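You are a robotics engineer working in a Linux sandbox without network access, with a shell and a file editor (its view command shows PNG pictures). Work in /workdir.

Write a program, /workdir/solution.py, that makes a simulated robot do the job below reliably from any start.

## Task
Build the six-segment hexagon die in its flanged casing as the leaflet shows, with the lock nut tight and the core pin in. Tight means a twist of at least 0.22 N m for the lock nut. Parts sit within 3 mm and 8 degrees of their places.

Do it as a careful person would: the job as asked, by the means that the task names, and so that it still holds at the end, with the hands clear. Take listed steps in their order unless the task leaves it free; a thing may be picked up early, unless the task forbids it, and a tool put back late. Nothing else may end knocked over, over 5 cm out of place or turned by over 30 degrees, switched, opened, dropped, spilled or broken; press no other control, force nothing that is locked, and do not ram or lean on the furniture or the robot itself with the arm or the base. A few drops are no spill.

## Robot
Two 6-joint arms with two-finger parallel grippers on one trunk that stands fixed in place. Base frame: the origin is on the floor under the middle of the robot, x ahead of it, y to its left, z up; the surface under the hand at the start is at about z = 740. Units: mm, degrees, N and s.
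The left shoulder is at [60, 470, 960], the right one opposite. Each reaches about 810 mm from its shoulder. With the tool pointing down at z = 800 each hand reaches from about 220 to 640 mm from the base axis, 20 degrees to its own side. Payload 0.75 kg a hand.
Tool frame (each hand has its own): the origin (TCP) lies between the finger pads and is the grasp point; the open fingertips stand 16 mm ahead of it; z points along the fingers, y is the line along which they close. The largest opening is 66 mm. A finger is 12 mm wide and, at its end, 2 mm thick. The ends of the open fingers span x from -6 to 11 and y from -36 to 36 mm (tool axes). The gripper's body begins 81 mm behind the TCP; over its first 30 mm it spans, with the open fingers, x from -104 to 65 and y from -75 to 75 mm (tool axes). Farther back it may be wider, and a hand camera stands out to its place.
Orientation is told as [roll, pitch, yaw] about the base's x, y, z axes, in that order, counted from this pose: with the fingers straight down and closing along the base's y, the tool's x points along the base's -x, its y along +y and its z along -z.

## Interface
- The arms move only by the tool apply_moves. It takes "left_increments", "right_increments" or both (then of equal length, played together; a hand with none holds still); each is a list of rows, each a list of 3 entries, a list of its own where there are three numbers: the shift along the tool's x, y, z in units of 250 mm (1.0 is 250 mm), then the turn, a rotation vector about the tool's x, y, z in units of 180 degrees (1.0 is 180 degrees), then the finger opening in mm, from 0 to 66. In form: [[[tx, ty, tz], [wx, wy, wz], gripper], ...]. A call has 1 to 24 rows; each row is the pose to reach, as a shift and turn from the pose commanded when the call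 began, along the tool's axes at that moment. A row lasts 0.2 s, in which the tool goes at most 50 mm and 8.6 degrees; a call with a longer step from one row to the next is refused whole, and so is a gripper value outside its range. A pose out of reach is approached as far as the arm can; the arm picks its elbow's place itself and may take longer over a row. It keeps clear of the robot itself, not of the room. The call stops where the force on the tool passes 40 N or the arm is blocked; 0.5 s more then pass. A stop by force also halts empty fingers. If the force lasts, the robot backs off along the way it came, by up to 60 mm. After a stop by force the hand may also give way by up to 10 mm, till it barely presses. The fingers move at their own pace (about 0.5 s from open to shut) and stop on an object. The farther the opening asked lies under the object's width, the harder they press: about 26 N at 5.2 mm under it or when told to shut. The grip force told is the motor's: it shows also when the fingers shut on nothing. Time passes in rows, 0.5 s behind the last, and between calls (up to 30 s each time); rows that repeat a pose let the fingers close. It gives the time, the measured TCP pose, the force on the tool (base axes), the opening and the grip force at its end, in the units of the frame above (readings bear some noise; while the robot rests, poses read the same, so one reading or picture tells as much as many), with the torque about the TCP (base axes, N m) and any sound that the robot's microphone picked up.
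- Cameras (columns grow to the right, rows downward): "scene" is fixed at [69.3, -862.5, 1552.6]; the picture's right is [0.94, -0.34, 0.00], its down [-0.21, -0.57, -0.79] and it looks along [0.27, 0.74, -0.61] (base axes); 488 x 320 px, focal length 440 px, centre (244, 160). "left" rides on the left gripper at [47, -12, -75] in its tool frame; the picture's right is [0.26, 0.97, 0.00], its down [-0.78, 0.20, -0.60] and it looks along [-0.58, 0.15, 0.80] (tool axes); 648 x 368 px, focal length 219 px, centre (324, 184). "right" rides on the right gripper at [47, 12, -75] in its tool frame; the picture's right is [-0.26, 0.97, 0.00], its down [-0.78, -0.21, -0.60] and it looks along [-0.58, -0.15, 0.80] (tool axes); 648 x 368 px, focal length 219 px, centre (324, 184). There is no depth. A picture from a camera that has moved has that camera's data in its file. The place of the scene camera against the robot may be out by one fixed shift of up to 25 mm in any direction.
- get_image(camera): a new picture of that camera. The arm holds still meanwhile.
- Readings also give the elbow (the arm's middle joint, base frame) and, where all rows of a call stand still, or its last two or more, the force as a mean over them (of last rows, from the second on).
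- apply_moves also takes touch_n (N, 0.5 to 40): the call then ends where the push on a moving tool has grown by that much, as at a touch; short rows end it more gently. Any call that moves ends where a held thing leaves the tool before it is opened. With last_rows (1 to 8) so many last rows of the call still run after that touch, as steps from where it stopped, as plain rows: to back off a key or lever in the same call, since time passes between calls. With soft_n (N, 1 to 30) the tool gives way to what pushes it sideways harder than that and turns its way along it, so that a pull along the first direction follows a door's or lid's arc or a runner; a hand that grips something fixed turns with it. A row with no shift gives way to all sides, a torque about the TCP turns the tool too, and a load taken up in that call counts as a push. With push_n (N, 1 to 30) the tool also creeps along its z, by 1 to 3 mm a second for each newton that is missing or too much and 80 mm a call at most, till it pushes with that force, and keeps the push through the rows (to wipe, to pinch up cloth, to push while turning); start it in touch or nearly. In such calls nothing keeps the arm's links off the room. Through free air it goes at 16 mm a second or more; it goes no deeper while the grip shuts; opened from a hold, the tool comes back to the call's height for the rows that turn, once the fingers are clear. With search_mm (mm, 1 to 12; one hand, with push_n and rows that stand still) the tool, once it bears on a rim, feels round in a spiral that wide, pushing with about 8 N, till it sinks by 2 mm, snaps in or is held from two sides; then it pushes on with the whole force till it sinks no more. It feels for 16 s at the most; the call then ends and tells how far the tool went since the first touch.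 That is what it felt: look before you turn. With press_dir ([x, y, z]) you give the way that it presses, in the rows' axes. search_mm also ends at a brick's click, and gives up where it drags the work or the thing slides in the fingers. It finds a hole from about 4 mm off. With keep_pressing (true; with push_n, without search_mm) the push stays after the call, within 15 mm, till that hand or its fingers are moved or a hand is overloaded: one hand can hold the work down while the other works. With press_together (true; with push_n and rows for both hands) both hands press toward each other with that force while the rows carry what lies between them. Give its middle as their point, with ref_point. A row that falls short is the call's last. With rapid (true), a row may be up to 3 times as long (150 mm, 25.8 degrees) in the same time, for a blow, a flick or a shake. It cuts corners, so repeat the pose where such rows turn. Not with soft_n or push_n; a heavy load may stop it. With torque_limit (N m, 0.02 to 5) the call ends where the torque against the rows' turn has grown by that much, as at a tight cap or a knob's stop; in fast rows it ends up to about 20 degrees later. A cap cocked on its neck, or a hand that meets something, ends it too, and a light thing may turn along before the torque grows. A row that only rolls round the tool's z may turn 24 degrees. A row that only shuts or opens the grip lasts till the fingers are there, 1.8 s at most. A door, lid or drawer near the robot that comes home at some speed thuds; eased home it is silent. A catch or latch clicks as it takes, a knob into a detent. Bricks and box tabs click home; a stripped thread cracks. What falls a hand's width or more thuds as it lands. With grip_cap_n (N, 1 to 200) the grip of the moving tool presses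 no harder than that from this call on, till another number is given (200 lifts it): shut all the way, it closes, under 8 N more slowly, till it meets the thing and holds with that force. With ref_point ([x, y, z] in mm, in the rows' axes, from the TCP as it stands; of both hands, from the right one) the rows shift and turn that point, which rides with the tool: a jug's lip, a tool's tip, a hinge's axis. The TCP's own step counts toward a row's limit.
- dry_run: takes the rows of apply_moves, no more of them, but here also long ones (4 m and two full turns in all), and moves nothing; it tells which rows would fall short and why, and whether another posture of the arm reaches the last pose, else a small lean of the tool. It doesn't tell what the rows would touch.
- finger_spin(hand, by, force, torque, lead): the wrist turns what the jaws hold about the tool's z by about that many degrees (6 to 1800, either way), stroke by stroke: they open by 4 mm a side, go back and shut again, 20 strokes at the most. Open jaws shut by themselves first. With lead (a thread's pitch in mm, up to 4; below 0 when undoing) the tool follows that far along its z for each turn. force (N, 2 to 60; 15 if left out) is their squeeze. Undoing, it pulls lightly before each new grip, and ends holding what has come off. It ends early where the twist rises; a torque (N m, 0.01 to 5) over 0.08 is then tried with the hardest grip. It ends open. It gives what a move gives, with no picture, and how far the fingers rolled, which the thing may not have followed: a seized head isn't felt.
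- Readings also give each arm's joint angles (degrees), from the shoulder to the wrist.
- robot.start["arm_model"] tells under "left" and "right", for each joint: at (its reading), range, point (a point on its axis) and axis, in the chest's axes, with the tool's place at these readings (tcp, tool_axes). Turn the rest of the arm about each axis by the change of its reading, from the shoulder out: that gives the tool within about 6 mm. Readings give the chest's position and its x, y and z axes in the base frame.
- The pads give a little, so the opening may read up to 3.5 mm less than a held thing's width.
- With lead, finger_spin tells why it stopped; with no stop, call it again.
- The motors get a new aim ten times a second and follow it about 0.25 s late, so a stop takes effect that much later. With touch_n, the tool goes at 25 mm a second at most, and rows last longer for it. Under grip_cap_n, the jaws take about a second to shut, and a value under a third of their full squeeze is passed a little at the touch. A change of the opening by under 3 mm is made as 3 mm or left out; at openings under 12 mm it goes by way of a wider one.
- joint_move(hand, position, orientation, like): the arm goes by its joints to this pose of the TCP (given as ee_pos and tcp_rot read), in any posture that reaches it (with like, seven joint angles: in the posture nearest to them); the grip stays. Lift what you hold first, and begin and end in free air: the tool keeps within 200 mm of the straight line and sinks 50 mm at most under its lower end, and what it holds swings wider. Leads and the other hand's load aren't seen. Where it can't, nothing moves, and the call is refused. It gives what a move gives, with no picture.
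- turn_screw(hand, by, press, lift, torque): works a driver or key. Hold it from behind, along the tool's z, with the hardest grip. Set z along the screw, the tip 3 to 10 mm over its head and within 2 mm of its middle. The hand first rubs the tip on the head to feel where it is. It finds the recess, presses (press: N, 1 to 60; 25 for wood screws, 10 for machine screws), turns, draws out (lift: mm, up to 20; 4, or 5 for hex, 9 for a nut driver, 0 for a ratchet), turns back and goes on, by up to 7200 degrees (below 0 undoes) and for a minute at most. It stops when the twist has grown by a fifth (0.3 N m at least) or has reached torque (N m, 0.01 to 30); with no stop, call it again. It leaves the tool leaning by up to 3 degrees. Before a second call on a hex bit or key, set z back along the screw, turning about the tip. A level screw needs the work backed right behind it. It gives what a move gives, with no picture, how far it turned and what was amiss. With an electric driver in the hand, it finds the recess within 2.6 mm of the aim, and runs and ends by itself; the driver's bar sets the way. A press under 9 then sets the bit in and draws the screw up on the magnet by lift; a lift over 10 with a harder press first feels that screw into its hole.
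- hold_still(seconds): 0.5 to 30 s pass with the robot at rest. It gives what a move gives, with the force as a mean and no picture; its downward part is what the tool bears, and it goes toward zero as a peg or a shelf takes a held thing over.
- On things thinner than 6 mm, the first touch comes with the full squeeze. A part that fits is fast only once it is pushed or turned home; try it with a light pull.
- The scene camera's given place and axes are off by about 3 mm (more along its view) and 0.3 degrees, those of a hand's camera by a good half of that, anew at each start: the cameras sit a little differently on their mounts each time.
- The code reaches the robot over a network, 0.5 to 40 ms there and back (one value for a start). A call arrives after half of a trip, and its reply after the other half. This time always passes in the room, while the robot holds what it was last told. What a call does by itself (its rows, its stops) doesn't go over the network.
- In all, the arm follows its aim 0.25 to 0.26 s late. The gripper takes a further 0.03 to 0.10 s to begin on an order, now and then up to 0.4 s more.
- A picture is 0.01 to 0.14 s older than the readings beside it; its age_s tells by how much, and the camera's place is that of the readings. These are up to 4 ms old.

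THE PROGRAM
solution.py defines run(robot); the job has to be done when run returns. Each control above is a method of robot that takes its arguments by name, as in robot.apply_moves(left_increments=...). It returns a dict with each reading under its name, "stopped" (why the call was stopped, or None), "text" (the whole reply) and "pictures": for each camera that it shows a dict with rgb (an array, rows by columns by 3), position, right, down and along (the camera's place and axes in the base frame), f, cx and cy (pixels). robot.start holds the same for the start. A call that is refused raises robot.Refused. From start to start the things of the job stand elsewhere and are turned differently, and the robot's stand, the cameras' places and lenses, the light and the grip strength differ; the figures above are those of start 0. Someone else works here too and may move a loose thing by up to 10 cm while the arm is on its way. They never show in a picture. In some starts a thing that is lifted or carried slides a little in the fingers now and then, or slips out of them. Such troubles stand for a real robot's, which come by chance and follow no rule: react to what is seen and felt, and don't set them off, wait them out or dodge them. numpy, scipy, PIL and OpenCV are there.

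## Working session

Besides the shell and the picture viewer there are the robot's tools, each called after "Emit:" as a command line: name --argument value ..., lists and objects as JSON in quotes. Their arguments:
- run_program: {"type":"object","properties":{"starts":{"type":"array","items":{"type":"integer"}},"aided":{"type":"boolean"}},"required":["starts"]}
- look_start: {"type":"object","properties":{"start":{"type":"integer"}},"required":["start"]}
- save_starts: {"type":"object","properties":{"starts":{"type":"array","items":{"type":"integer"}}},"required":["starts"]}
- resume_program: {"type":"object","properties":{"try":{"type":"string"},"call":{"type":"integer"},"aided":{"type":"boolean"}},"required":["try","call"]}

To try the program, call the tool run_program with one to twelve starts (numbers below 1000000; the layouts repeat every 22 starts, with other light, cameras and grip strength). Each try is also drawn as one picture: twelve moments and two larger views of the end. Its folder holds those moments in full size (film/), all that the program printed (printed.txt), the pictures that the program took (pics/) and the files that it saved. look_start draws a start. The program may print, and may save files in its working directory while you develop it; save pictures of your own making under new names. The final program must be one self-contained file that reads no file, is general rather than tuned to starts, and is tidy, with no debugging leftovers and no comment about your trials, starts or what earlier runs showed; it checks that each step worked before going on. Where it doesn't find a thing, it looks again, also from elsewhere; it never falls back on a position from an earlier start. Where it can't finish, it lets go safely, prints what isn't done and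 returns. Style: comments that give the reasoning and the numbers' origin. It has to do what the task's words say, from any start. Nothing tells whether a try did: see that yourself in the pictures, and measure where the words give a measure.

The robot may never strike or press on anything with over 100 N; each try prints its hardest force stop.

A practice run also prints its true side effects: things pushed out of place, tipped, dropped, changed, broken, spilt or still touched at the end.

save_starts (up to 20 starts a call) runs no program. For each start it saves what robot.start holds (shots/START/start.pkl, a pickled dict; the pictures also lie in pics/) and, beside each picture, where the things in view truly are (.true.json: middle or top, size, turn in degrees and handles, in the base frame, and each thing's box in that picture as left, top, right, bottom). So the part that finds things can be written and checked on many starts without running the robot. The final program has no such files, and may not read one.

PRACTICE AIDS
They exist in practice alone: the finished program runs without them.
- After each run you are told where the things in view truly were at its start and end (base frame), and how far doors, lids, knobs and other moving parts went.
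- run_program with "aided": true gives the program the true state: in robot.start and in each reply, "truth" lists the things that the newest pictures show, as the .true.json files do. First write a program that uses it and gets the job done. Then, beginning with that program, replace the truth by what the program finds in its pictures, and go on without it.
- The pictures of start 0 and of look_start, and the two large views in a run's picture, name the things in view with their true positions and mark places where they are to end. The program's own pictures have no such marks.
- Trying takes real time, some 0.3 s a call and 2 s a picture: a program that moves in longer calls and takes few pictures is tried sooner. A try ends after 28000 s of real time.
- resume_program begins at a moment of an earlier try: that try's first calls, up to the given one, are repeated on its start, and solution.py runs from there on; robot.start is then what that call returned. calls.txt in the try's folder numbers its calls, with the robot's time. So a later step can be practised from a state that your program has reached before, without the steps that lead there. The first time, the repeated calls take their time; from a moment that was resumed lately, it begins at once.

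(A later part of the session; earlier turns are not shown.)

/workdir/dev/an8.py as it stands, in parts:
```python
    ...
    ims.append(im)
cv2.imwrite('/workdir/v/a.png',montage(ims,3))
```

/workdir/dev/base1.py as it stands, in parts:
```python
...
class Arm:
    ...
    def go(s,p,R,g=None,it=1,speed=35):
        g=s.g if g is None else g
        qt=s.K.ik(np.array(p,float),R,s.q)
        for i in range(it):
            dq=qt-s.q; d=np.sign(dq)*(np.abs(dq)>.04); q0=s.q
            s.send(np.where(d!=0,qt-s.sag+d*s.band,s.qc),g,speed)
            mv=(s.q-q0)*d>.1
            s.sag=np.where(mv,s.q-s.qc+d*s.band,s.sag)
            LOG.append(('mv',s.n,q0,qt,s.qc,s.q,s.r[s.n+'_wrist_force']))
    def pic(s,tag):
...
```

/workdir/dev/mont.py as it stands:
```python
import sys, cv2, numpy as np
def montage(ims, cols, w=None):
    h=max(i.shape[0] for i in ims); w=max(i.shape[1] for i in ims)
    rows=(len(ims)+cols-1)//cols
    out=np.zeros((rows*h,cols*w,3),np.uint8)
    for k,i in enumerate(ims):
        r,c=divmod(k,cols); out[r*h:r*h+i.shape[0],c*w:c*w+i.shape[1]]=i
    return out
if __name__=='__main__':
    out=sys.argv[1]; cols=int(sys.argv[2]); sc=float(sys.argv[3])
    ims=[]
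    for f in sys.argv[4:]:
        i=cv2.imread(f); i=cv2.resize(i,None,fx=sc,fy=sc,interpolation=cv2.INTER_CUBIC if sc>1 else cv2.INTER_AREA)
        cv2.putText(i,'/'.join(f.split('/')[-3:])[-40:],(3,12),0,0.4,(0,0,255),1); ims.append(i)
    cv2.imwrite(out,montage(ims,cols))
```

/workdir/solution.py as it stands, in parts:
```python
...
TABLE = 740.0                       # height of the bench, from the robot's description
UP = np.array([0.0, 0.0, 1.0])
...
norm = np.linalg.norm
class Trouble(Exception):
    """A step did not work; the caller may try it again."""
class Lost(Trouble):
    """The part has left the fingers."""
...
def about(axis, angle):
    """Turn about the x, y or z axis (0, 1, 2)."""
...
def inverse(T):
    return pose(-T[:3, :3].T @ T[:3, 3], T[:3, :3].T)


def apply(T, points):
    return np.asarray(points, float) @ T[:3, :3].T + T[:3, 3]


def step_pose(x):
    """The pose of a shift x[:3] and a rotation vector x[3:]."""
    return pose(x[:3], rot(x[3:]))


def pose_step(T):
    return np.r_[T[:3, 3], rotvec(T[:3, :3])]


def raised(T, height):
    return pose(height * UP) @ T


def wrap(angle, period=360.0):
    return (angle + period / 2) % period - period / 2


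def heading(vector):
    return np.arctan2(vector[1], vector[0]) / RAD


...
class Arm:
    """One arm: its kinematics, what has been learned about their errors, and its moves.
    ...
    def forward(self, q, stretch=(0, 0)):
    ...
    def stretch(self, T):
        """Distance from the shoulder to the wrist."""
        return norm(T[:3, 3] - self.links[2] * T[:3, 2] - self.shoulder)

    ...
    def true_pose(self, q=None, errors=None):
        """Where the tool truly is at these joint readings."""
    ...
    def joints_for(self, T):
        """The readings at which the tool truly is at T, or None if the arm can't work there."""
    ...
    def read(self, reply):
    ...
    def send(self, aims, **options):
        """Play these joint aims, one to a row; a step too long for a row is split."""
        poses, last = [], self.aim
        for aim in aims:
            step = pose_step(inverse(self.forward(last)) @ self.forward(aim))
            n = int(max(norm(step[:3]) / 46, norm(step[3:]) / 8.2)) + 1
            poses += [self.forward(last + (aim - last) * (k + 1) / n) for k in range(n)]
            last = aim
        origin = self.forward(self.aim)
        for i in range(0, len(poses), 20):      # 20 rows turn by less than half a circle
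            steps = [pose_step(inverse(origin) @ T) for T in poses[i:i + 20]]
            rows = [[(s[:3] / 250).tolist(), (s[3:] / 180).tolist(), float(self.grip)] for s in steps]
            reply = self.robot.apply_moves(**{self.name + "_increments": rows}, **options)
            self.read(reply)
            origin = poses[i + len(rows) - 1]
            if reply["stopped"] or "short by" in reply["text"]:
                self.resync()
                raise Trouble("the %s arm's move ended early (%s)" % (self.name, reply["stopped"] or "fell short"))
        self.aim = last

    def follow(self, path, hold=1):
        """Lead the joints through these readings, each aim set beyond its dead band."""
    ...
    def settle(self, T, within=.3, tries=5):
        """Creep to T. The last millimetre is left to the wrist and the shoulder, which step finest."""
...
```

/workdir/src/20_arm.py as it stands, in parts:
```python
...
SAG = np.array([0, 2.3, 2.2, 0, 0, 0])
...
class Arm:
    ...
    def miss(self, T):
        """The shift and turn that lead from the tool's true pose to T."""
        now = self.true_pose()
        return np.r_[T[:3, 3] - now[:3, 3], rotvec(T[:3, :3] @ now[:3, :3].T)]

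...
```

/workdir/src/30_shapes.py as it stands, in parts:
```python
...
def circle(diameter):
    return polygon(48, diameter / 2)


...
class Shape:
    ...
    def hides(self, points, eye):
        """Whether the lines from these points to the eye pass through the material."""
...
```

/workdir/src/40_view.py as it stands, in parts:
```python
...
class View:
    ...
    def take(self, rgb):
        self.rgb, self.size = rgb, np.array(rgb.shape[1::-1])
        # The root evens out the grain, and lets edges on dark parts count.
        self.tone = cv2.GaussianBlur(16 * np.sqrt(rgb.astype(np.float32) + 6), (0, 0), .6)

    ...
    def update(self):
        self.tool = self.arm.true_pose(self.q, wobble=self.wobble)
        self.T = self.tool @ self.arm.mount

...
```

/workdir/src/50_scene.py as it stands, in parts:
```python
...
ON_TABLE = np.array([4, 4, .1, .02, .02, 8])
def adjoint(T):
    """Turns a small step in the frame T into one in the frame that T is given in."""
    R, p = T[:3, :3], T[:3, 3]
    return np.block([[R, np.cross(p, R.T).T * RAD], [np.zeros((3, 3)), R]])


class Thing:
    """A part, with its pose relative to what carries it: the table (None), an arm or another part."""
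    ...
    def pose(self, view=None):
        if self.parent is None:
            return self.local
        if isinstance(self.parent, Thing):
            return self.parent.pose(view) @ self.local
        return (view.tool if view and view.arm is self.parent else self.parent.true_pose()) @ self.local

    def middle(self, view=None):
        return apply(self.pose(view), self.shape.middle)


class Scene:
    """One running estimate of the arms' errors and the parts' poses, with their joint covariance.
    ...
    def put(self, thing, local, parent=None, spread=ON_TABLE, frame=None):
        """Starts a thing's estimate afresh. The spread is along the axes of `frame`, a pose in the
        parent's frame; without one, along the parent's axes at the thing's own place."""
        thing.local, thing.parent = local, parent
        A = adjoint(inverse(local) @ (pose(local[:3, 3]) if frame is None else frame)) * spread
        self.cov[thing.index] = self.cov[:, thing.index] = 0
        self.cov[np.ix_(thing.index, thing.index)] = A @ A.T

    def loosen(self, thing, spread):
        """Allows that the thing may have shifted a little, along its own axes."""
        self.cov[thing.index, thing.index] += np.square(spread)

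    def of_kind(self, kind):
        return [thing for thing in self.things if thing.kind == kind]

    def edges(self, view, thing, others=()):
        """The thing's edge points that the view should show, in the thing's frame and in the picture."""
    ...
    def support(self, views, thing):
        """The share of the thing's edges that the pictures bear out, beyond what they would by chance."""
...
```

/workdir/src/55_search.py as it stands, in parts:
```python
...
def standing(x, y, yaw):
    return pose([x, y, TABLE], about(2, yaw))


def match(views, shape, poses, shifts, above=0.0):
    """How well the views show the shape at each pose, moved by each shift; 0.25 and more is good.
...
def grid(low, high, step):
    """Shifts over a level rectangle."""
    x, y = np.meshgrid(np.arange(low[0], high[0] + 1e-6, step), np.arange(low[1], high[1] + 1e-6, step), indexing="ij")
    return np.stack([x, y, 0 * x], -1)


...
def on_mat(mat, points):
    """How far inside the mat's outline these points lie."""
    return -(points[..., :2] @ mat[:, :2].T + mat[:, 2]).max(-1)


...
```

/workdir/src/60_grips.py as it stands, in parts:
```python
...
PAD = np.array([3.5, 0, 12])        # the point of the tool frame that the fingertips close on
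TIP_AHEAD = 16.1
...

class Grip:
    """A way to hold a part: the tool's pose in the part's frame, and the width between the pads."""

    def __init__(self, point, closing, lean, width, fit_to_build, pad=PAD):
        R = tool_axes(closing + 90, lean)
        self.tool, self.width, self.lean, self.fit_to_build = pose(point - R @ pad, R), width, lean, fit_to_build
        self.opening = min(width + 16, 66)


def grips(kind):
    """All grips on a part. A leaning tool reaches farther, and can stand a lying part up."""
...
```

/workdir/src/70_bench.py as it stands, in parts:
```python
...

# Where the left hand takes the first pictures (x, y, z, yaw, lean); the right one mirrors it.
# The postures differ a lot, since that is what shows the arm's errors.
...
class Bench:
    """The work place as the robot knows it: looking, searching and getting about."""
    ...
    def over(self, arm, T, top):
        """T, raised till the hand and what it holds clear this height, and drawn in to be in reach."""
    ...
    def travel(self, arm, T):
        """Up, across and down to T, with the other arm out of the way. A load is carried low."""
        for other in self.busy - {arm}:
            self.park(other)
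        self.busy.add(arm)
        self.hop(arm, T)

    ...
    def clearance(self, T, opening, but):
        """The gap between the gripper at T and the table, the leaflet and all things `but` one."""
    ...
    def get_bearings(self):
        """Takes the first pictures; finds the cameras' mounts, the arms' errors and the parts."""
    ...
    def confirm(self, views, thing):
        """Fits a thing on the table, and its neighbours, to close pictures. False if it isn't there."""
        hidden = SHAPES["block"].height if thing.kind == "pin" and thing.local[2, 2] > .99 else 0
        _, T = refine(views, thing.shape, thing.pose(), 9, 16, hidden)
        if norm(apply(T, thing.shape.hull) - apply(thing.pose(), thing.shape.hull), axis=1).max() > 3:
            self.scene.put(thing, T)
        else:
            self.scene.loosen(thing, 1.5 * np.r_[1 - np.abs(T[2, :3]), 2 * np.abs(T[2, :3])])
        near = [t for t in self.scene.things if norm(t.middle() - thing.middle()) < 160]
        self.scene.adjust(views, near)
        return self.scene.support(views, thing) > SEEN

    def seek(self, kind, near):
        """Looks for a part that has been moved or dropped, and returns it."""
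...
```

```bash
cd /workdir; cat > src/80_hands.py <<'E'


# ---------------------------------------------------------------------------- picking and placing

IN_HAND = np.array([1.5, .3, 1.5, .6, 3, .6])       # the pads fix all but two shifts and one turn
SLIDING = np.array([.8, .15, .8, .3, 2, .3])        # what may change between two pictures


class Hands(Bench):
    """Taking parts up, seeing how they sit in the fingers, and setting them down."""

    def ease(self, arm, T):
        """How comfortably the arm works at T and just above: 0 at best, None if it can't."""
        if max(arm.stretch(T), arm.stretch(raised(T, 35))) > 625:
            return None
        joints = [arm.joints_for(T), arm.joints_for(raised(T, 35))]
        if joints[0] is None or joints[1] is None:
            return None
        return max(arm.stretch(arm.forward(joints[0])) - 565, 0) / 20 + max(abs(joints[0][5]) - 60, 0) / 100

    def options(self, thing, fit_to_build):
        """Yields (cost, arm, grip) for the grips that are in reach and clear, by rising lean."""
        for grip in grips(thing.kind):
            T = thing.pose() @ grip.tool
            if (grip.fit_to_build or not fit_to_build) and T[2, 2] < -.45:
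                gap = None
                for arm in self.arms:
                    cost = self.ease(arm, T)
                    if cost is not None:
                        gap = min(self.clearance(P, grip.opening, thing) for P in (T, self.stand_off(T))) if gap is None else gap
                        if gap > 3:
                            yield cost + abs(grip.lean) / 12 + max(12 - gap, 0) / 5 + .3 * (arm not in self.busy), arm, grip

    def plan(self, thing, places, fit_to_build):
        """The best (arm, grip, place) to bring a thing to one of the places, which are (cost, pose)."""
        best = (np.inf, None)
        for cost, arm, grip in self.options(thing, fit_to_build):
            if abs(grip.lean) / 12 > best[0]:
                break
            for extra, place in places(arm):
                if cost + extra >= best[0]:
                    break
                T = place @ grip.tool
                ease = self.ease(arm, T)
                if ease is not None and cost + extra + ease < best[0] and (
                        fit_to_build or self.clearance(T, grip.opening, thing) > 8):
                    best = (cost + extra + ease, (arm, grip, place))
        return best[1]

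    @staticmethod
    def stand_off(T, distance=38):
        """Before and above a grip, where the camera has the part in full view."""
        return raised(T @ pose([0, 0, -distance * .8]), distance * .2)

    def pick(self, arm, thing, grip):
        """Takes a thing up. False if it wasn't there or didn't come along; it is then forgotten."""
        self.travel(arm, self.stand_off(thing.pose() @ grip.tool))
        arm.fingers(grip.opening)
        for distance in (38, 20):
            arm.settle(self.stand_off(thing.pose() @ grip.tool, distance), 2.5, 2)
            if not self.confirm([self.look(arm)], thing):
                return False
        T = thing.pose() @ grip.tool
        arm.settle(self.stand_off(T, 14), 1.5, 2)
        arm.move(T, 30, free=False)
        if norm(arm.miss(T)[:3]) > 4:   # a finger has landed on something
            arm.move(self.stand_off(T), 60, free=False)
            return False
        arm.settle(T, 1, 2)
        arm.fingers(0)
        if abs(arm.opening + 1.5 - grip.width) > 3:
            arm.fingers(grip.opening)
            arm.move(self.stand_off(T), 60)
            return False
        self.attach(arm, thing, grip)
        arm.move(raised(T, 25), 50)
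        return True

    def attach(self, arm, thing, grip):
        """The closing pads centre the part and turn it parallel to them."""
        slip = pose_step(pose(-PAD) @ inverse(arm.true_pose()) @ thing.pose() @ grip.tool @ pose(PAD))
        local = pose(PAD) @ step_pose(slip * [1, 0, 1, 0, 1, 0]) @ pose(-PAD) @ inverse(grip.tool)
        self.scene.put(thing, local, arm, IN_HAND, pose(PAD))
        arm.held, arm.width = thing, arm.opening
        arm.doubt[:, 0, 0] += (SAG * WEIGHTS[thing.kind] / 25) ** 2

    def check_hold(self, arm):
        if arm.opening < arm.width - 3:
            raise Lost("the %s has slipped out" % arm.held.kind)

    def fit_held(self, view):
        """Finds how the part sits in the fingers now. If it has slid far, it is searched for."""
        arm, thing = view.arm, view.arm.held
        self.check_hold(arm)
        slides = np.array([[x, 0, z] for x in np.arange(-6, 6.1, .75) for z in np.arange(-6, 10, 1.)])
        turned = [pose(PAD, about(1, a)) @ pose(-PAD) @ thing.local for a in range(-20, 21, 2)]
        scores = match([view], thing.shape, [view.tool @ T for T in turned], slides @ view.tool[:3, :3].T, -np.inf)
        scores -= .004 * norm(slides, axis=1) + .002 * np.abs(np.arange(-20, 21, 2))[:, None]
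        k, i = np.unravel_index(scores.argmax(), scores.shape)
        local = pose(slides[i]) @ turned[k]
        if norm(apply(local, thing.shape.hull) - apply(thing.local, thing.shape.hull), axis=1).max() > 2.5:
            self.scene.put(thing, local, arm, IN_HAND, pose(PAD))
        else:
            self.scene.loosen(thing, SLIDING, pose(PAD))

    def release(self, arm, parent, spread, play=16):
        """Opens the fingers by `play`; the part stays where it is."""
        thing = arm.held
        T = thing.pose() if parent is None else inverse(parent.pose()) @ thing.pose()
        self.scene.put(thing, T, parent, spread)
        arm.held = None
        arm.doubt[:, 0, 0] += (SAG * WEIGHTS[thing.kind] / 25) ** 2
        arm.fingers(min(arm.opening + 1.5 + play, 66))

    def set_down(self, arm, place):
        """Stands the held part on the table, and returns it."""
        thing = arm.held

        def tool(height):
            return raised(place, height) @ inverse(thing.local)

        self.travel(arm, tool(15))
        view = self.look(arm)
        self.fit_held(view)
        self.scene.adjust([view], [t for t in self.scene.things if norm(t.middle() - thing.middle()) < 160])
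        arm.move(tool(6), 40)
        arm.settle(tool(6), 2, 2)
        for depth in (1.5, 4, 7):       # till the table holds the hand up
            arm.move(tool(-depth), 20, free=False)
            if arm.miss(tool(-depth))[2] < -1.2:
                break
        self.check_hold(arm)
        arm.move(arm.true_pose(), 20, free=False)
        self.release(arm, None, ON_TABLE)
        T = thing.pose()
        self.scene.put(thing, standing(*T[:2, 3], heading(T[:3, 0])))
        arm.move(self.over(arm, self.stand_off(arm.true_pose()), TABLE), 60)
        return self.confirm([self.look(arm)], thing)

    def free_spots(self, thing, room):
        """Points of the mat that have this much room round them."""
        spots = grid((240, -200), (540, 300), 12).reshape(-1, 3) + TABLE * UP
        gap = on_mat(self.mat, spots) + room - thing.shape.radius + 8
        for other in self.scene.things:
            if other is not thing:
                points = apply(other.pose(), other.shape.hull)[:, :2]
                gap = np.minimum(gap, norm(spots[:, None, :2] - points, axis=2).min(1))
                gap[norm((spots - other.middle())[:, :2], axis=1) < .6 * other.shape.radius] = 0
        return spots[gap > room], gap[gap > room] - room

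    def strain(self, arm, points, height=55):
        """The distance from the shoulder to the wrist, with the fingers upright over these points."""
        error = arm.true_pose()[:3, 3] - arm.forward(arm.q)[:3, 3]
        return norm(points * [1, 1, 0] + (TABLE + height + arm.links[2]) * UP - arm.shoulder - .5 * error, axis=-1)
E
cat > src/90_job.py <<'E'


# ---------------------------------------------------------------------------- the job

# Each part's place in the casing (height of its foot), and the height at which it enters its guide.
SEATS = {"ejector": HOLE_FLOOR, "segment": POCKET_FLOOR, "ring": BOSS_TOP, "nut": 24.0, "pin": 7.0}
SEATED = np.array([.4, .4, 1, 1, 1, 1.5])
COMFORT, LIMIT = 565, 582           # distances from the shoulder to the wrist


class Job(Hands):
    """The leaflet's steps."""

    @property
    def casing(self):
        return self.scene.of_kind("casing")[0]

    def loose(self, kind):
        return [thing for thing in self.scene.of_kind(kind) if thing.parent is None]

    def built(self, kind):
        return [thing for thing in self.scene.of_kind(kind) if isinstance(thing.parent, Thing)]

    def seats(self, kind):
        """The poses in the casing that the next part of this kind may take."""
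        if kind != "segment":
            return [pose(SEATS[kind] * UP, about(2, yaw)) for yaw in range(0, 360, SHAPES[kind].period or 20)]
        seats = [pose(SEATS[kind] * UP, about(2, yaw)) @ pose([SEGMENT_SEAT, 0, 0]) for yaw in range(0, 360, 60)]
        taken = [any(norm((t.local - seat)[:2, 3]) < 6 for t in self.built(kind)) for seat in seats]
        # Next to one that is in, so that only the last goes between two others.
        return [seat for k, seat in enumerate(seats) if not taken[k] and (
            not any(taken) or taken[k - 1] or taken[(k + 1) % 6])]

    def forget(self, thing):
        """A part is not where it was thought to be: look for it."""
        place = thing.middle()
        self.scene.things.remove(thing)
        if thing.kind == "pin":
            self.scene.things = [t for t in self.scene.things if t.kind != "block"]
        return self.seek(thing.kind, place)

    def carry(self, thing, places):
        """Takes a thing to one of these places on the table."""
        plan = self.plan(thing, places, False)
        if plan is None:
            raise Trouble("no way to take hold of the " + thing.kind)
        arm, grip, place = plan
        if not (self.pick(arm, thing, grip) and self.set_down(arm, place)):
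            self.forget(thing)

    def place_casing(self):
        """Step 1. The casing has to stand where an upright hand reaches it, at best both hands."""
        for _ in range(4):
            casing = self.casing
            spots, gaps = self.free_spots(casing, 62)
            spots, gaps = np.r_[[casing.local[:3, 3]], spots], np.r_[20, gaps]
            parts = np.array([t.middle() for t in self.scene.things if t.kind in SEATS and t.parent is None])
            strains = np.array([self.strain(arm, spots, 70) for arm in self.arms])
            direct = (strains < LIMIT)[..., None] & np.array([self.strain(arm, parts) < LIMIT for arm in self.arms])[:, None]
            # A part that no hand brings straight to the casing costs a second grip; so does moving the casing.
            cost = (~direct.any(0)).sum(1) + (np.maximum(strains - COMFORT, 0) * direct.any(2)).max(0) / 15
            cost += np.maximum(15 - gaps, 0) / 15 + 2 * (np.arange(len(spots)) > 0) + 100 * (strains.min(0) > LIMIT)
            if cost.argmin() == 0:
                return
            places = [(cost[i] - cost.min(), standing(*spots[i, :2], yaw))
                      for i in np.argsort(cost)[:25] if i and cost[i] < cost[0] for yaw in range(0, 360, 30)]
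            self.carry(casing, lambda arm: places)
        raise Trouble("the casing is out of reach")

    def hand_on(self, thing):
        """Stands a part where a hand that reaches the casing can take it upright."""
        spots, gaps = self.free_spots(thing, thing.shape.radius + 18)
        takers = [arm for arm in self.arms if self.strain(arm, self.casing.middle(), 70) < LIMIT + 8]
        strain = np.min([self.strain(arm, spots) for arm in takers], axis=0)
        cost = np.maximum(strain - COMFORT + 10, 0) / 12 + np.maximum(20 - gaps, 0) / 15 + 100 * (strain > LIMIT)
        places = {}
        for arm in self.arms:
            own = cost + np.maximum(self.strain(arm, spots) - COMFORT, 0) / 30 + norm(spots - thing.middle(), axis=1) / 500
            places[arm] = [(own[i], standing(*spots[i, :2], yaw))
                           for i in np.argsort(own)[:12] if own[i] < 100 for yaw in range(0, 360, 20)]
        self.carry(thing, places.get)

    def fetch(self, kind):
        """Takes up a part of this kind, held fit to be built in. Returns the arm and the seat."""
        for _ in range(8):
            places = [(0, self.casing.pose() @ seat) for seat in self.seats(kind)]
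            things = sorted(self.loose(kind), key=lambda t: norm(t.middle() - self.casing.middle()))
            for thing in things:
                plan = self.plan(thing, lambda arm: places, True)
                if plan:
                    arm, grip, place = plan
                    seat = inverse(self.casing.pose()) @ place
                    if self.pick(arm, thing, grip):
                        return arm, seat
                    self.forget(thing)
                    break
            else:
                self.hand_on(things[0])
        raise Trouble("could not take up the " + kind)

    def tool_for(self, arm, seat, height, outward=0.0):
        """The tool's pose that holds the part over its seat, with its foot at this height in the casing."""
        T = self.casing.pose() @ seat @ pose([outward, 0, height - seat[2, 3]]) @ inverse(arm.held.local)
        if arm.held.shape.period == 0:      # a round part's own turn is of no account
            axis = self.casing.pose() @ pose(height * UP)
            T = axis @ pose(R=about(2, wrap(arm.yaw - heading(T[:3, 1])))) @ inverse(axis) @ T
        return T

    def sight(self, arm):
        """One picture gives both the part in the fingers and the casing, so the arm's errors drop out."""
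        view, casing = self.look(arm), self.casing
        if arm.held:
            self.fit_held(view)
        self.scene.loosen(casing, [.5, .5, 0, 0, 0, .7])
        self.scene.adjust([view], [t for t in self.scene.things if norm(t.middle() - casing.middle()) < 130])
        return view

    def sink(self, arm, T, sway=0.0):
        """Lowers the part to T. Where it lands on a rim, it is rubbed round lightly till it drops in."""
        arm.move(T, 15, free=False)
        for radius in (1.0, 1.8, 2.6):
            self.check_hold(arm)
            short = -arm.miss(T)[2]
            if short < 2:
                return True
            light = raised(T, max(short - 4, 0))
            turns = np.arange(1, 15) * 2 * np.pi / 12
            path = [pose(radius * np.array([np.cos(a), np.sin(a), 0])) @ light @ pose(R=about(2, sway * np.sin(2.5 * a)))
                    for a in turns] + [light, T]
            joints = [arm.joints_for(P) for P in path]
            arm.follow([q for q in joints if q is not None], free=False)
        return -arm.miss(T)[2] < 2

    def insert(self, arm, seat, clear, rim, end, outward=0.0, sway=0.0):
        """Leads the part in from the height `clear` over the `rim`, till its foot is at the height `end`."""
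        arm.yaw = heading((self.casing.pose() @ seat @ inverse(arm.held.local))[:3, 1])
        self.travel(arm, self.tool_for(arm, seat, clear + 10, outward))
        for _ in range(4):
            self.sight(arm)
            arm.move(self.tool_for(arm, seat, clear + 4, outward), 30)
            self.sight(arm)
            if outward:
                arm.settle(self.tool_for(arm, seat, clear + 4, outward), 1.5)
                arm.move(self.tool_for(arm, seat, rim + 3, outward), 30, free=False)
                arm.move(self.tool_for(arm, seat, rim + 3, -.5), 15, free=False)
            else:
                arm.settle(self.tool_for(arm, seat, rim + 3), .7, 4)
            if self.sink(arm, self.tool_for(arm, seat, max(end, rim - 6)), sway) and (
                    end >= rim - 6 or self.sink(arm, self.tool_for(arm, seat, end), sway)):
                return
            arm.move(self.tool_for(arm, seat, rim + 3), 20, free=False)
            arm.move(self.tool_for(arm, seat, clear + 8, outward), 30, free=False)
        raise Trouble("the %s does not go in" % arm.held.kind)

    def let_go(self, arm, seat, play):
        thing = arm.held
        self.release(arm, self.casing, SEATED, play)
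        self.scene.put(thing, seat, self.casing, SEATED)
        arm.move(raised(arm.true_pose(), 22), 40, free=False)
        arm.fingers(45)
        self.sight(arm)

    def build(self, kind):
        arm, seat = self.fetch(kind)
        if kind == "ejector":
            self.insert(arm, seat, BOSS_TOP - 8, POCKET_FLOOR, HOLE_FLOOR + 2, sway=3)
            self.let_go(arm, seat, 8)
        elif kind == "segment":
            tip = apply(inverse(arm.held.local), [PAD[0], 0, TIP_AHEAD])[2]
            self.insert(arm, seat, 50, BOSS_TOP, 50.5 - tip, outward=7, sway=2)
            self.let_go(arm, seat, 5)
        elif kind == "ring":
            self.insert(arm, seat, 50, 50, BOSS_TOP + 1, sway=3)
            self.let_go(arm, seat, 12)

    def run(self):
        self.get_bearings()
        self.place_casing()
        for kind in ["ejector"] + ["segment"] * 6 + ["ring"]:
            self.build(kind)


def run(robot):
    Job(robot).run()
E
python3 - <<'E'
p='/workdir/src/50_scene.py'; s=open(p).read()
a=s.index('    def loosen('); b=s.index('    def of_kind(')
s=s[:a]+'''    def loosen(self, thing, spread, frame=None):
        """Allows that the thing may have shifted by this much. The spread is along the axes of `frame`,
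        a pose in the parent's frame; without one, along the parent's axes at the thing's own place."""
        A = adjoint(inverse(thing.local) @ (pose(thing.local[:3, 3]) if frame is None else frame)) * spread
        self.cov[np.ix_(thing.index, thing.index)] += A @ A.T

'''+s[b:]
a=s.index('        """Starts a thing'); b=s.index('    def loosen(')
s=s[:a]+'''        """Starts a thing's estimate afresh."""
        thing.local, thing.parent = local, parent
        self.cov[thing.index] = self.cov[:, thing.index] = 0
        self.loosen(thing, spread, frame)

'''+s[b:]
open(p,'w').write(s)
p='/workdir/src/70_bench.py'; s=open(p).read()
s=s.replace("1.5 * np.r_[1 - np.abs(T[2, :3]), 2 * np.abs(T[2, :3])]","[1.5, 1.5, 0, 0, 0, 3]")
open(p,'w').write(s)
p='/workdir/src/60_grips.py'; s=open(p).read()
s=s.replace('''

class Grip:''','''WEIGHTS = {"casing": 9, "ejector": .4, "segment": .7, "ring": .7, "nut": 2.5, "pin": .3}     # N, from their volumes


class Grip:''')
open(p,'w').write(s)
E
cat > dev/hooks.py <<'E'


# ======================= dev hooks
import pickle, os, time, traceback, functools
np.set_printoptions(precision=1, suppress=True, linewidth=200, floatmode='fixed')
class Dev: calls = 0; n = 0; depth = 0; out = None; job = None; t0 = time.time()
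def log(*a):
    print('%4d %4.0fs' % (Dev.calls, Dev.clock), ' ' * Dev.depth, *a, file=Dev.out, flush=True)
Dev.clock = 0
class Spy:
    def __init__(s, r): s.r = r; s.start = r.start; s.Refused = r.Refused
    def __getattr__(s, k):
        f = getattr(s.r, k)
        def g(**kw):
            Dev.calls += 1
            rep = f(**kw)
            Dev.clock = rep.get('clock', Dev.clock)
            if rep.get('stopped') or k in ('finger_spin',) or any(w in rep['text'] for w in ('thud', 'click', 'crack', 'short by', 'sound')): log('!!', k, rep['text'][:330].replace('\n', ' | '))
            return rep
        return g
def brief(x):
    if isinstance(x, Arm): return x.name
    if isinstance(x, Thing): return '%s@%s' % (x.kind, x.middle())
    if isinstance(x, Grip): return 'grip(lean %d w %.0f)' % (x.lean, x.width)
    if isinstance(x, np.ndarray) and x.shape == (4, 4): return '%s y%.0f' % (x[:3, 3], heading(x[:3, 0]))
    if isinstance(x, (tuple, list)): return '(' + ','.join(brief(y) for y in x[:3]) + ')'
    if isinstance(x, View): return 'v%d' % x.no
    if callable(x): return ''
    if isinstance(x, float): return '%.2f' % x
    return str(x)
def traced(cls, name, after=None):
    f = getattr(cls, name)
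    @functools.wraps(f)
    def g(self, *a, **k):
        log('>', name, *[brief(x) for x in a]); Dev.depth += 1
        try: r = f(self, *a, **k)
        except Trouble as e: log('TROUBLE', e); raise
        finally: Dev.depth -= 1
        if r is not None or after: log('<', name, brief(r), after(self, *a) if after else '')
        return r
    setattr(cls, name, g)
_look = Bench.look
def look(self, arm):
    v = _look(self, arm); Dev.n += 1; v.no = Dev.n; return v
Bench.look = look
_adjust = Scene.adjust
def adjust(self, views, things, *a):
    before = [(t.local.copy()) for t in things]; tool = [v.tool.copy() for v in views]
    _adjust(self, views, things, *a)
    if len(views) > 3 and len(things) < 3: return
    msg = ' '.join('%s %.2f d%.1f' % (t.kind[:3] + ('*' if isinstance(t.parent, Arm) else ''), self.support(views, t), norm(apply(t.local, t.shape.hull) - apply(b, t.shape.hull), axis=1).max()) for t, b in zip(things, before))
    log('adj v%d' % views[-1].no, 'tool', pose_step(inverse(tool[-1]) @ views[-1].tool), msg)
    if len(views) <= 3:
        for v in views:
            if v.arm.held: log('   held', pose_step(pose(-PAD) @ v.arm.held.local @ pose(R=np.diag([1, -1, -1]))), 'open %.1f' % v.opening)
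            pickle.dump(dict(rgb=v.rgb, f=v.f, c=v.centre, T=v.T, tool=v.tool, opening=v.opening, mount=v.arm.mount, things=[(t.kind, t.pose(v), type(t.parent).__name__) for t in self.things]), open('v%03d.pkl' % v.no, 'wb'))
Scene.adjust = adjust
_move = Arm.move
def move(self, T, speed=200., free=True):
    d = norm(self.miss(T)[:3]); _move(self, T, speed, free)
    if speed < 100: log('mv %.0f%s miss' % (d, '' if free else ' c'), self.miss(T), 'F', np.array(self.reply[self.name + '_wrist_force']))
Arm.move = move
_fingers = Arm.fingers
def fingers(self, o):
    _fingers(self, o); log('fingers %.0f -> %.1f' % (o, self.opening), self.reply[self.name + '_grasp_force'])
Arm.fingers = fingers
for n in 'survey inspect seek confirm'.split(): traced(Bench, n)
for n in 'pick set_down'.split(): traced(Hands, n)
for n in 'place_casing hand_on build insert let_go'.split(): traced(Job, n)
traced(Job, 'sink', lambda s, arm, T, *a: arm.miss(T))
def checkpoint(job):
    for a in job.arms: a.robot = None; a.reply = {k: v for k, v in a.reply.items() if k != 'pictures'}
    r = job.robot; job.robot = None; sh = [t.shape for t in job.scene.things]
    state = dict(arms=[{k: v for k, v in a.__dict__.items() if k != 'held'} for a in job.arms], cov=job.scene.cov, busy=[a.name for a in job.busy], n=Dev.n, calls=Dev.calls,
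                 things=[(t.kind, t.local, t.index, t.parent is not None) for t in job.scene.things], rest={k: v for k, v in job.__dict__.items() if k not in ('arms', 'scene', 'busy', 'robot')})
    pickle.dump(state, open('cp%d.pkl' % Dev.calls, 'wb')); log('CHECKPOINT', Dev.calls, 'slack', *['%.2f' % x for a in job.arms for x in a.slack])
    job.robot = r
    for a in job.arms: a.robot = r
def restore(robot, path):
    st = pickle.load(open(path, 'rb')); job = Job.__new__(Job); job.__dict__.update(st['rest']); job.robot = robot; job.arms = []
    for d in st['arms']:
        a = Arm.__new__(Arm); a.__dict__.update(d); a.robot = robot; a.held = None; job.arms.append(a)
    job.scene = Scene(job.arms); job.scene.cov = st['cov']; job.busy = {a for a in job.arms if a.name in st['busy']}
    for k, l, i, p in st['things']:
        t = Thing(k, l, p); t.index = i; job.scene.things.append(t)
    for t in job.scene.things: t.parent = job.casing if t.parent else None
    Dev.n = st['n']; Dev.calls = st['calls']
    return job
_build = Job.build
def build(self, kind):
    checkpoint(self); return _build(self, kind)
Job.build = build
_pc = Job.place_casing
def pc(self):
    if not any(a.held for a in self.arms): checkpoint(self)
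    log('things', *[brief(t) for t in self.scene.things]); return _pc(self)
Job.place_casing = pc
def run(robot):
    Dev.out = open('log.txt', 'w'); robot = Spy(robot)
    try:
        if RESUME: job = restore(robot, RESUME); job.get_bearings = lambda: None
        else: job = Job(robot)
        Dev.job = job
        (EXTRA or Job.run)(job)
    except Exception as e:
        log(traceback.format_exc()); print('EXC', repr(e))
    print('calls', Dev.calls, 'real %.0f' % (time.time() - Dev.t0))
RESUME = None; EXTRA = None
E
cat > dev/build.sh <<'E'
#!/bin/bash
# build.sh [checkpoint] [extra file]
cd /workdir; cat src/*.py dev/hooks.py > solution.py
[ -n "$1" ] && [ "$1" != - ] && echo "RESUME='/workdir/$1'" >> solution.py
[ -n "$2" ] && cat $2 >> solution.py
python3 -m py_compile solution.py
E
chmod +x dev/build.sh
cat > dev/ov.py <<'E'
# ov.py RUN zoom half v1 v2 ... : overlays of fitted edges, centred on the things near the tool
exec(open('/workdir/dev/lib.py').read())
run=glob.glob('/workdir/runs/%s*'%sys.argv[1])[0]; z=float(sys.argv[2]); ims=[]
box=[int(x) for x in sys.argv[3].split(',')]; plain=False
for n in sys.argv[4:]:
    plain=n.endswith('p'); n=int(n.rstrip('p'))
    d=pickle.load(open('%s/v%03d.pkl'%(run,n),'rb')); im=d['rgb'][box[1]:box[3],box[0]:box[2],::-1]
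    im=(255*(im/255.)**.7).astype(np.uint8); im=cv2.resize(im,None,fx=z,fy=z,interpolation=cv2.INTER_CUBIC)
    for k,T,par in d['things']*(not plain):
        C=inverse(d['T'])@T; p,_=SHAPES[k].edges(inverse(C)[:3,3]); p=apply(C,p)
        for k2,T2,_ in d['things']:
            if T2 is not T and norm(T2[:3,3]-T[:3,3])<100 and len(p): B=inverse(T2)@d['T']; p=p[~SHAPES[k2].hides(apply(B,p),B[:3,3])]
        p=p[p[:,2]>20]; px=((p[:,:2]/p[:,2:]*d['f']+d['c'])-box[:2]+.5)*z-.5
        for u in px:
            if abs(u).max()<5000: cv2.circle(im,(int(round(u[0])),int(round(u[1]))),1 if z>3 else 0,{'Arm':(0,0,255),'Thing':(255,0,255)}.get(par,(255,80,0)),-1)
    cv2.putText(im,str(n),(3,14),0,.5,(0,255,255),1); ims.append(im)
cv2.imwrite('/workdir/v/a.png',montage(ims,max(1,min(len(ims),1500//ims[0].shape[1]))))
E
dev/build.sh
```

```text
(no output)
```

Emit:
run_program --starts '[0]'

```text
start 0: the program ran to its end; ended at 505 s after 305 calls; force stops 0; side effects: hex segment3 is still touched; picture: runs/011_start0/film.png
truly, at the start (base frame, mm): flanged casing middle [333.0, -122.0, 757.0], turned 169.0 degrees; hex ejector middle [540.0, 58.0, 759.0], turned 121.0 degrees; carbide segment middle [384.0, -45.0, 754.0], turned 35.0 degrees; carbide segment middle [460.0, 226.0, 754.0], turned -21.0 degrees; carbide segment middle [518.0, 276.0, 754.0], turned 130.0 degrees; carbide segment middle [551.0, 22.0, 754.0], turned 65.0 degrees; carbide segment middle [336.0, -6.0, 754.0], turned -152.0 degrees; carbide segment middle [453.0, 38.0, 754.0], turned 98.0 degrees; clamp ring middle [400.0, 194.0, 748.0], turned -173.0 degrees; core pin middle [556.0, -133.0, 779.0], turned -100.0 degrees; lock nut middle [428.0, -212.0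, 755.0], turned 102.0 degrees; pin block middle [559.0, -112.0, 753.0], turned -100.0 degrees; blue piercing punch middle [510.0, 421.0, 779.0], turned -90.0 degrees; keeper disc middle [390.0, 475.0, 748.0], turned -75.0 degrees; thumb nut middle [285.0, 500.0, 748.0], turned -90.0 degrees; punch stand middle [510.0, 465.0, 752.0], turned -90.0 degrees
truly, at the end (base frame, mm): flanged casing middle [277.0, 42.0, 757.0], turned -180.0 degrees; carbide segment middle [463.0, 99.0, 761.0], turned 59.0 degrees; lock nut middle [428.0, -212.0, 755.0], turned 102.0 degrees; pin block middle [559.0, -112.0, 753.0], turned -100.0 degrees; leaflet middle [730.0, -10.0, 873.0], turned -93.0 degrees; blue piercing punch middle [510.0, 421.0, 779.0], turned -90.0 degrees; yellow hexagon punch middle [510.0, 465.0, 778.0], turned -90.0 degrees; punch stand middle [510.0, 465.0, 752.0], turned -90.0 degrees; keeper disc middle [390.0, 475.0, 748.0], turned -75.0 degrees; red upsetting punch middle [510.0, 509.0, 779.0], turned -90.0 degrees; thumb nut middle [285.0, 500.0, 748.0], turned -90.0 degrees
EXC Trouble("out of the left arm's reach")
calls 305 real 636
```

```bash
cd /workdir; cut -c1-200 runs/011_start0/log.txt | head -120
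```

```text
   4    8s  > survey
  63   96s  < survey (v1,v2,v3) 
  63   96s  adj v18 tool [ 4.9 -2.4 -0.5 -0.3 -0.6 -0.2] nut 0.83 d5.1 rin 0.79 d4.8 eje 0.74 d2.2 seg 0.84 d5.4 seg 0.80 d1.6 pin 0.66 d4.8 seg 0.79 d3.0 seg 0.80 d4.6 seg 0.78 d2.8 cas 0.68 d4.2 seg
  63   96s  > inspect (v1,v2,v3) pin@[ 547.4 -136.8  779.0]
  63   96s  > inspect (v1,v2,v3) casing@[ 322.4 -126.0  757.0]
  68  133s   > confirm (v19,v20) casing@[ 322.2 -126.1  757.0]
  68  133s    adj v20 tool [ 0.1 -0.4  0.8  0.1  0.0 -0.0] nut 0.72 d0.4 seg 0.75 d0.1 seg 0.73 d0.1 cas 0.74 d0.5
  68  133s   < confirm True 
  68  133s  CHECKPOINT 68 slack 0.27 0.63 0.34 0.11 0.16 0.23 0.35 0.61 0.28 0.11 0.09 0.21
  68  133s  things nut@[ 417.3 -217.1  755.0] ring@[389.3 195.5 748.1] ejector@[531.6  56.9 759.0] segment@[509.6 278.8 754.0] segment@[443.3  36.9 754.0] segment@[543.0  20.5 753.9] segment@[450.9 22
  68  133s  > place_casing
  68  133s   > pick right casing@[ 321.8 -125.8  757.1] grip(lean 0 w 50)
  71  139s    fingers 66 -> 66.0 0.1
  72  139s    > confirm (v21) casing@[ 321.8 -125.8  757.1]
  72  139s     adj v21 tool [-0.2 -0.7  0.2  0.1 -0.0 -0.1] nut 0.71 d0.3 seg 0.00 d0.0 seg 0.56 d0.0 cas 0.73 d0.6
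  72  139s    < confirm True 
  73  142s    mv 18 miss [ 0.2 -0.2 -0.1  0.1 -0.1  0.1] F [ 0.4 -0.9 -0.3]
  74  142s    > confirm (v22) casing@[ 321.6 -126.2  757.2]
  74  142s     adj v22 tool [-0.4 -0.7  0.5  0.1 -0.1 -0.0] nut 0.66 d0.3 seg 0.00 d0.0 seg 0.60 d0.0 cas 0.67 d0.2
  74  142s    < confirm True 
  75  143s    mv 6 miss [-0.0  0.2  1.1  0.2 -0.2  0.1] F [-0.3 -1.4 -0.4]
  76  145s    mv 13 c miss [-0.7 -2.2 -0.5 -0.4  0.1  0.0] F [ 0.9  0.9 -0.4]
  77  147s    mv 2 miss [-0.2 -0.1  0.4 -0.2  0.0  0.1] F [ 0.9 -0.2 -0.5]
  78  148s    fingers 0 -> 48.5 26.0
  79  150s    mv 25 miss [ 3.4  5.2 13.1  1.2 -0.9  0.1] F [  0.8   1.3 -10.8]
  79  150s   < pick True 
  79  150s   > set_down right [264.0  40.0 740.0] y180
  83  156s    adj v23 tool [0.0 0.0 0.0 0.0 0.0 0.0] seg 0.00 d0.0 seg 0.00 d0.0 cas* 0.66 d0.9
  83  156s       held [-0.2 -0.2 29.0 -0.0 -0.4 15.1] open 48.5
  84  158s    mv 12 miss [-0.7 -1.8 -2.8 -0.4  0.4 -0.0] F [-0.3  0.1 -8.8]
  85  160s    mv 3 miss [ 0.4  0.9  1.0  0.3  0.1 -0.0] F [-2.4 -4.6 -8.7]
  86  161s    mv 7 c miss [-0.2 -0.7 -3.9 -0.2  0.1 -0.2] F [-1.1 -2.4 -8.0]
  87  163s    mv 0 c miss [ 0.3  0.7 -0.3  0.2 -0.1  0.0] F [-2.4 -4.7 -8.7]
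  88  164s    fingers 66 -> 66.0 0.1
  89  166s    mv 38 miss [-1.8 -4.4 -7.8 -1.0  0.3  0.0] F [0.2 0.0 0.2]
  90  166s    > confirm (v24) casing@[263.9  39.9 757.0]
  90  166s     adj v24 tool [-1.0  1.0  2.3 -0.0 -0.1 -0.1] seg 0.00 d0.1 seg 0.50 d0.1 cas 0.69 d1.0
  90  166s    < confirm True 
  90  166s   < set_down True 
  90  166s  CHECKPOINT 90 slack 0.27 0.63 0.34 0.11 0.16 0.23 0.35 0.64 0.27 0.11 0.09 0.23
  90  166s  > build ejector
  90  166s   > hand_on ejector@[531.7  56.9 759.0]
  90  166s    > pick left ejector@[531.7  56.9 759.0] grip(lean 20 w 13)
  95  180s     fingers 29 -> 29.1 0.0
  96  180s     > confirm (v25) ejector@[531.7  56.9 759.0]
  96  180s      adj v25 tool [-0.9 -0.2  0.3  0.0  0.1 -0.0] eje 0.84 d0.9 seg 0.00 d0.1 seg 0.64 d0.1
  96  180s     < confirm True 
  97  182s     mv 15 miss [-0.9  1.1  0.1  0.2  0.4  0.2] F [ 2.9 -2.3 -0.2]
  98  182s     > confirm (v26) ejector@[530.9  57.0 759.0]
  98  182s      adj v26 tool [-0.8 -0.1  0.5  0.0  0.1 -0.0] eje 0.73 d0.5 seg 0.00 d0.0 seg 0.69 d0.1
  98  182s     < confirm True 
  99  183s     mv 5 miss [ 0.5 -1.2 -0.4 -0.2 -0.1 -0.0] F [-2.3  3.4  0.8]
 100  185s     mv 15 c miss [ 0.6 -0.7 -0.6 -0.2 -0.1 -0.0] F [-3.3  3.8  0.1]
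 101  186s     fingers 0 -> 12.8 26.1
 102  188s     mv 24 miss [ 1.2 -1.2  5.8 -0.4 -0.4 -0.1] F [ 0.8 -0.7 -0.2]
 102  188s    < pick True 
 102  188s    > set_down left [468.0 112.0 740.0] y20
 106  194s     adj v27 tool [ 0.9  0.4 -0.1 -0.2 -0.0  0.1] rin 0.00 d0.1 eje* 0.65 d1.0 seg 0.68 d0.0 seg 0.77 d0.1 seg 0.00 d0.1
 106  194s        held [ 9.9  0.1 30.3 14.7 14.8 88.9] open 12.8
 107  196s     mv 11 miss [ 2.6  0.4 -0.9 -0.1 -0.4  0.2] F [-2.3  2.0 -0.6]
 108  198s     mv 3 miss [ 0.0 -0.2  0.4  0.0 -0.1 -0.1] F [ 0.8 -0.4  0.3]
 109  199s     mv 7 c miss [-1.3  0.4 -2.5  0.2  0.3 -0.1] F [ 0.5 -0.8 -0.1]
 110  201s     mv 0 c miss [ 0.3 -0.5  0.1 -0.2 -0.1  0.1] F [ 0.4  1.3 -0.8]
 111  202s     fingers 30 -> 30.8 0.1
 112  204s     mv 38 miss [ 0.4  0.0 -0.4 -0.0 -0.1  0.0] F [-0.6  0.7 -1.0]
 113  204s     > confirm (v28) ejector@[469.2 112.1 759.0]
 113  204s      adj v28 tool [ 0.8  0.1  0.1 -0.1  0.0  0.1] rin 0.00 d0.0 eje 0.80 d0.6 seg 0.63 d0.0 seg 0.76 d0.1 seg 0.00 d0.0
 113  204s     < confirm True 
 113  204s    < set_down True 
 113  204s   > pick left ejector@[469.2 112.6 759.0] grip(lean 0 w 13)
 116  210s    fingers 29 -> 30.8 0.0
 117  210s    > confirm (v29) ejector@[469.2 112.6 759.0]
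 117  210s     adj v29 tool [ 0.5  0.2 -0.6 -0.0 -0.0 -0.1] rin 0.00 d0.1 eje 0.75 d0.4 seg 0.00 d0.0 seg 0.76 d0.0 seg 0.00 d0.1
 117  210s    < confirm True 
 118  212s    mv 18 miss [-0.6  0.2 -0.3  0.0  0.1  0.2] F [-1.0  0.8 -0.7]
 119  212s    > confirm (v30) ejector@[469.1 112.7 759.0]
 119  212s     adj v30 tool [ 0.1  0.2 -0.4 -0.1 -0.1 -0.1] rin 0.00 d0.1 eje 0.77 d0.5 seg 0.00 d0.0 seg 0.76 d0.0 seg 0.00 d0.1
 119  212s    < confirm True 
 120  213s    mv 6 miss [-0.3  0.5 -1.3  0.2 -0.1 -0.2] F [-0.5  0.0 -0.9]
 121  215s    mv 15 c miss [-0.6  0.1 -1.4  0.1  0.2  0.0] F [-1.7  0.4 -0.2]
 122  216s    mv 2 miss [-0.5 -0.3 -0.5  0.0  0.1  0.1] F [-0.7  1.7 -0.1]
 123  218s    fingers 0 -> 12.8 26.2
 124  220s    mv 24 miss [-0.3  0.6  3.6  0.1 -0.1  0.0] F [ 3.1 -2.6 -1.0]
 124  220s   < pick True 
 124  220s   > insert left [0.0 0.0 7.0] y180 26.00 22.00 9.00
 128  226s    adj v31 tool [-0.2  0.1  1.7 -0.1 -0.0  0.0] eje* 0.72 d2.0 seg 0.00 d0.1 cas 0.72 d0.4
 128  226s       held [ 0.2  0.5 31.9 -1.3 -0.2 90.1] open 12.8
 129  228s    mv 8 miss [ 0.5 -1.7  0.0 -0.1 -0.1  0.1] F [-0.5  1.3  0.7]
 130  228s    adj v32 tool [-0.0  0.0  1.0  0.0 -0.0  0.0] eje* 0.79 d1.1 seg 0.00 d0.0 cas 0.74 d0.1
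 130  228s       held [ 1.2  0.4 31.7 -0.3  0.9 90.3] open 12.8
 131  230s    mv 6 miss [-0.7  1.6 -0.1  0.1  0.2 -0.1] F [ 1.2 -1.6 -0.4]
 132  231s    mv 2 miss [-0.8  1.9 -0.1  0.4  0.3 -0.0] F [ 0.9 -1.7 -0.4]
 133  233s    mv 2 miss [ 0.3 -1.0  0.5 -0.2 -0.1  0.0] F [0.0 1.0 0.3]
 134  234s    mv 1 miss [-0.4  0.7 -0.0  0.1  0.2 -0.0] F [ 0.0  0.4 -0.5]
 134  234s    > sink left [264.3  36.6 799.8] y91 3
 135  236s     mv 9 c miss [-1.1  2.0 -7.4  0.6  0.4 -0.0] F [-1.1  1.7  2.6]
 137  244s    < sink True [-0.1  0.2  0.4 -0.0 -0.0  0.1]
 137  244s    > sink left [264.3  36.6 792.8] y91 3
 138  246s     mv 7 c miss [-0.0  0.3 -0.3 -0.1 -0.1 -0.2] F [-0.4 -0.1  0.2]
 138  246s    < sink True [-0.0  0.3 -0.3 -0.1 -0.1 -0.2]
 138  246s   > let_go left [0.0 0.0 7.0] y180 8
 139  248s    fingers 22 -> 22.8 0.1
 140  250s    mv 22 c miss [-0.3 -0.0  0.2  0.1  0.1  0.1] F [ 0.4 -0.5 -1.1]
 141  251s    fingers 45 -> 44.7 0.0
 142  251s    adj v33 tool [ 0.2 -0.1  1.2 -0.0 -0.0 -0.0] eje 0.82 d1.8 seg 0.00 d0.0 cas 0.71 d0.4
 142  251s  CHECKPOINT 142 slack 0.26 0.75 0.38 0.12 0.14 0.23 0.35 0.64 0.27 0.11 0.09 0.23
 142  251s  > build segment
 142  251s   > pick left segment@[324.4  -8.9 754.0] grip(lean 0 w 12)
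 145  257s    fingers 28 -> 27.7 0.0
 146  257s    > confirm (v34) segment@[324.4  -8.9 754.0]
 146  257s     adj v34 tool [ 0.2  0.2 -0.8 -0.0 -0.1  0.1] eje 0.00 d0.1 seg 0.84 d0.1 seg 0.76 d0.1 seg 0.59 d0.6 cas 0.82 d0.9
 146  257s    < confirm True 
 147  259s    mv 20 miss [-0.9  1.2 -1.1  0.4  0.2  0.1] F [ 1.8 -3.8 -1.1]
 148  259s    > confirm (v35) segment@[324.7  -9.1 754.0]
 148  259s     adj v35 tool [-0.0 -0.1 -1.5  0.1  0.0  0.0] eje 0.00 d0.0 seg 0.86 d0.1 seg 0.81 d0.1 seg 0.56 d1.2 cas 0.90 d0.2
 148  259s    < confirm False 
 148  259s   < pick False 
 148  259s   > seek segment [323.8  -8.4 753.9]
 152  266s    fingers 66 -> 65.6 0.0
 159  276s    adj v38 tool [-1.0  1.7  0.8  0.0 -0.1 -0.0] nut 0.82 d0.6 rin 0.78 d0.3 eje 0.85 d0.5 seg 0.00 d0.3 seg 0.82 d0.3 seg 0.79 d0.2 seg 0.00 d0.3 seg 0.87 d0.4 pin 0.87 d0.4 cas 0.78 d0.4 b
```

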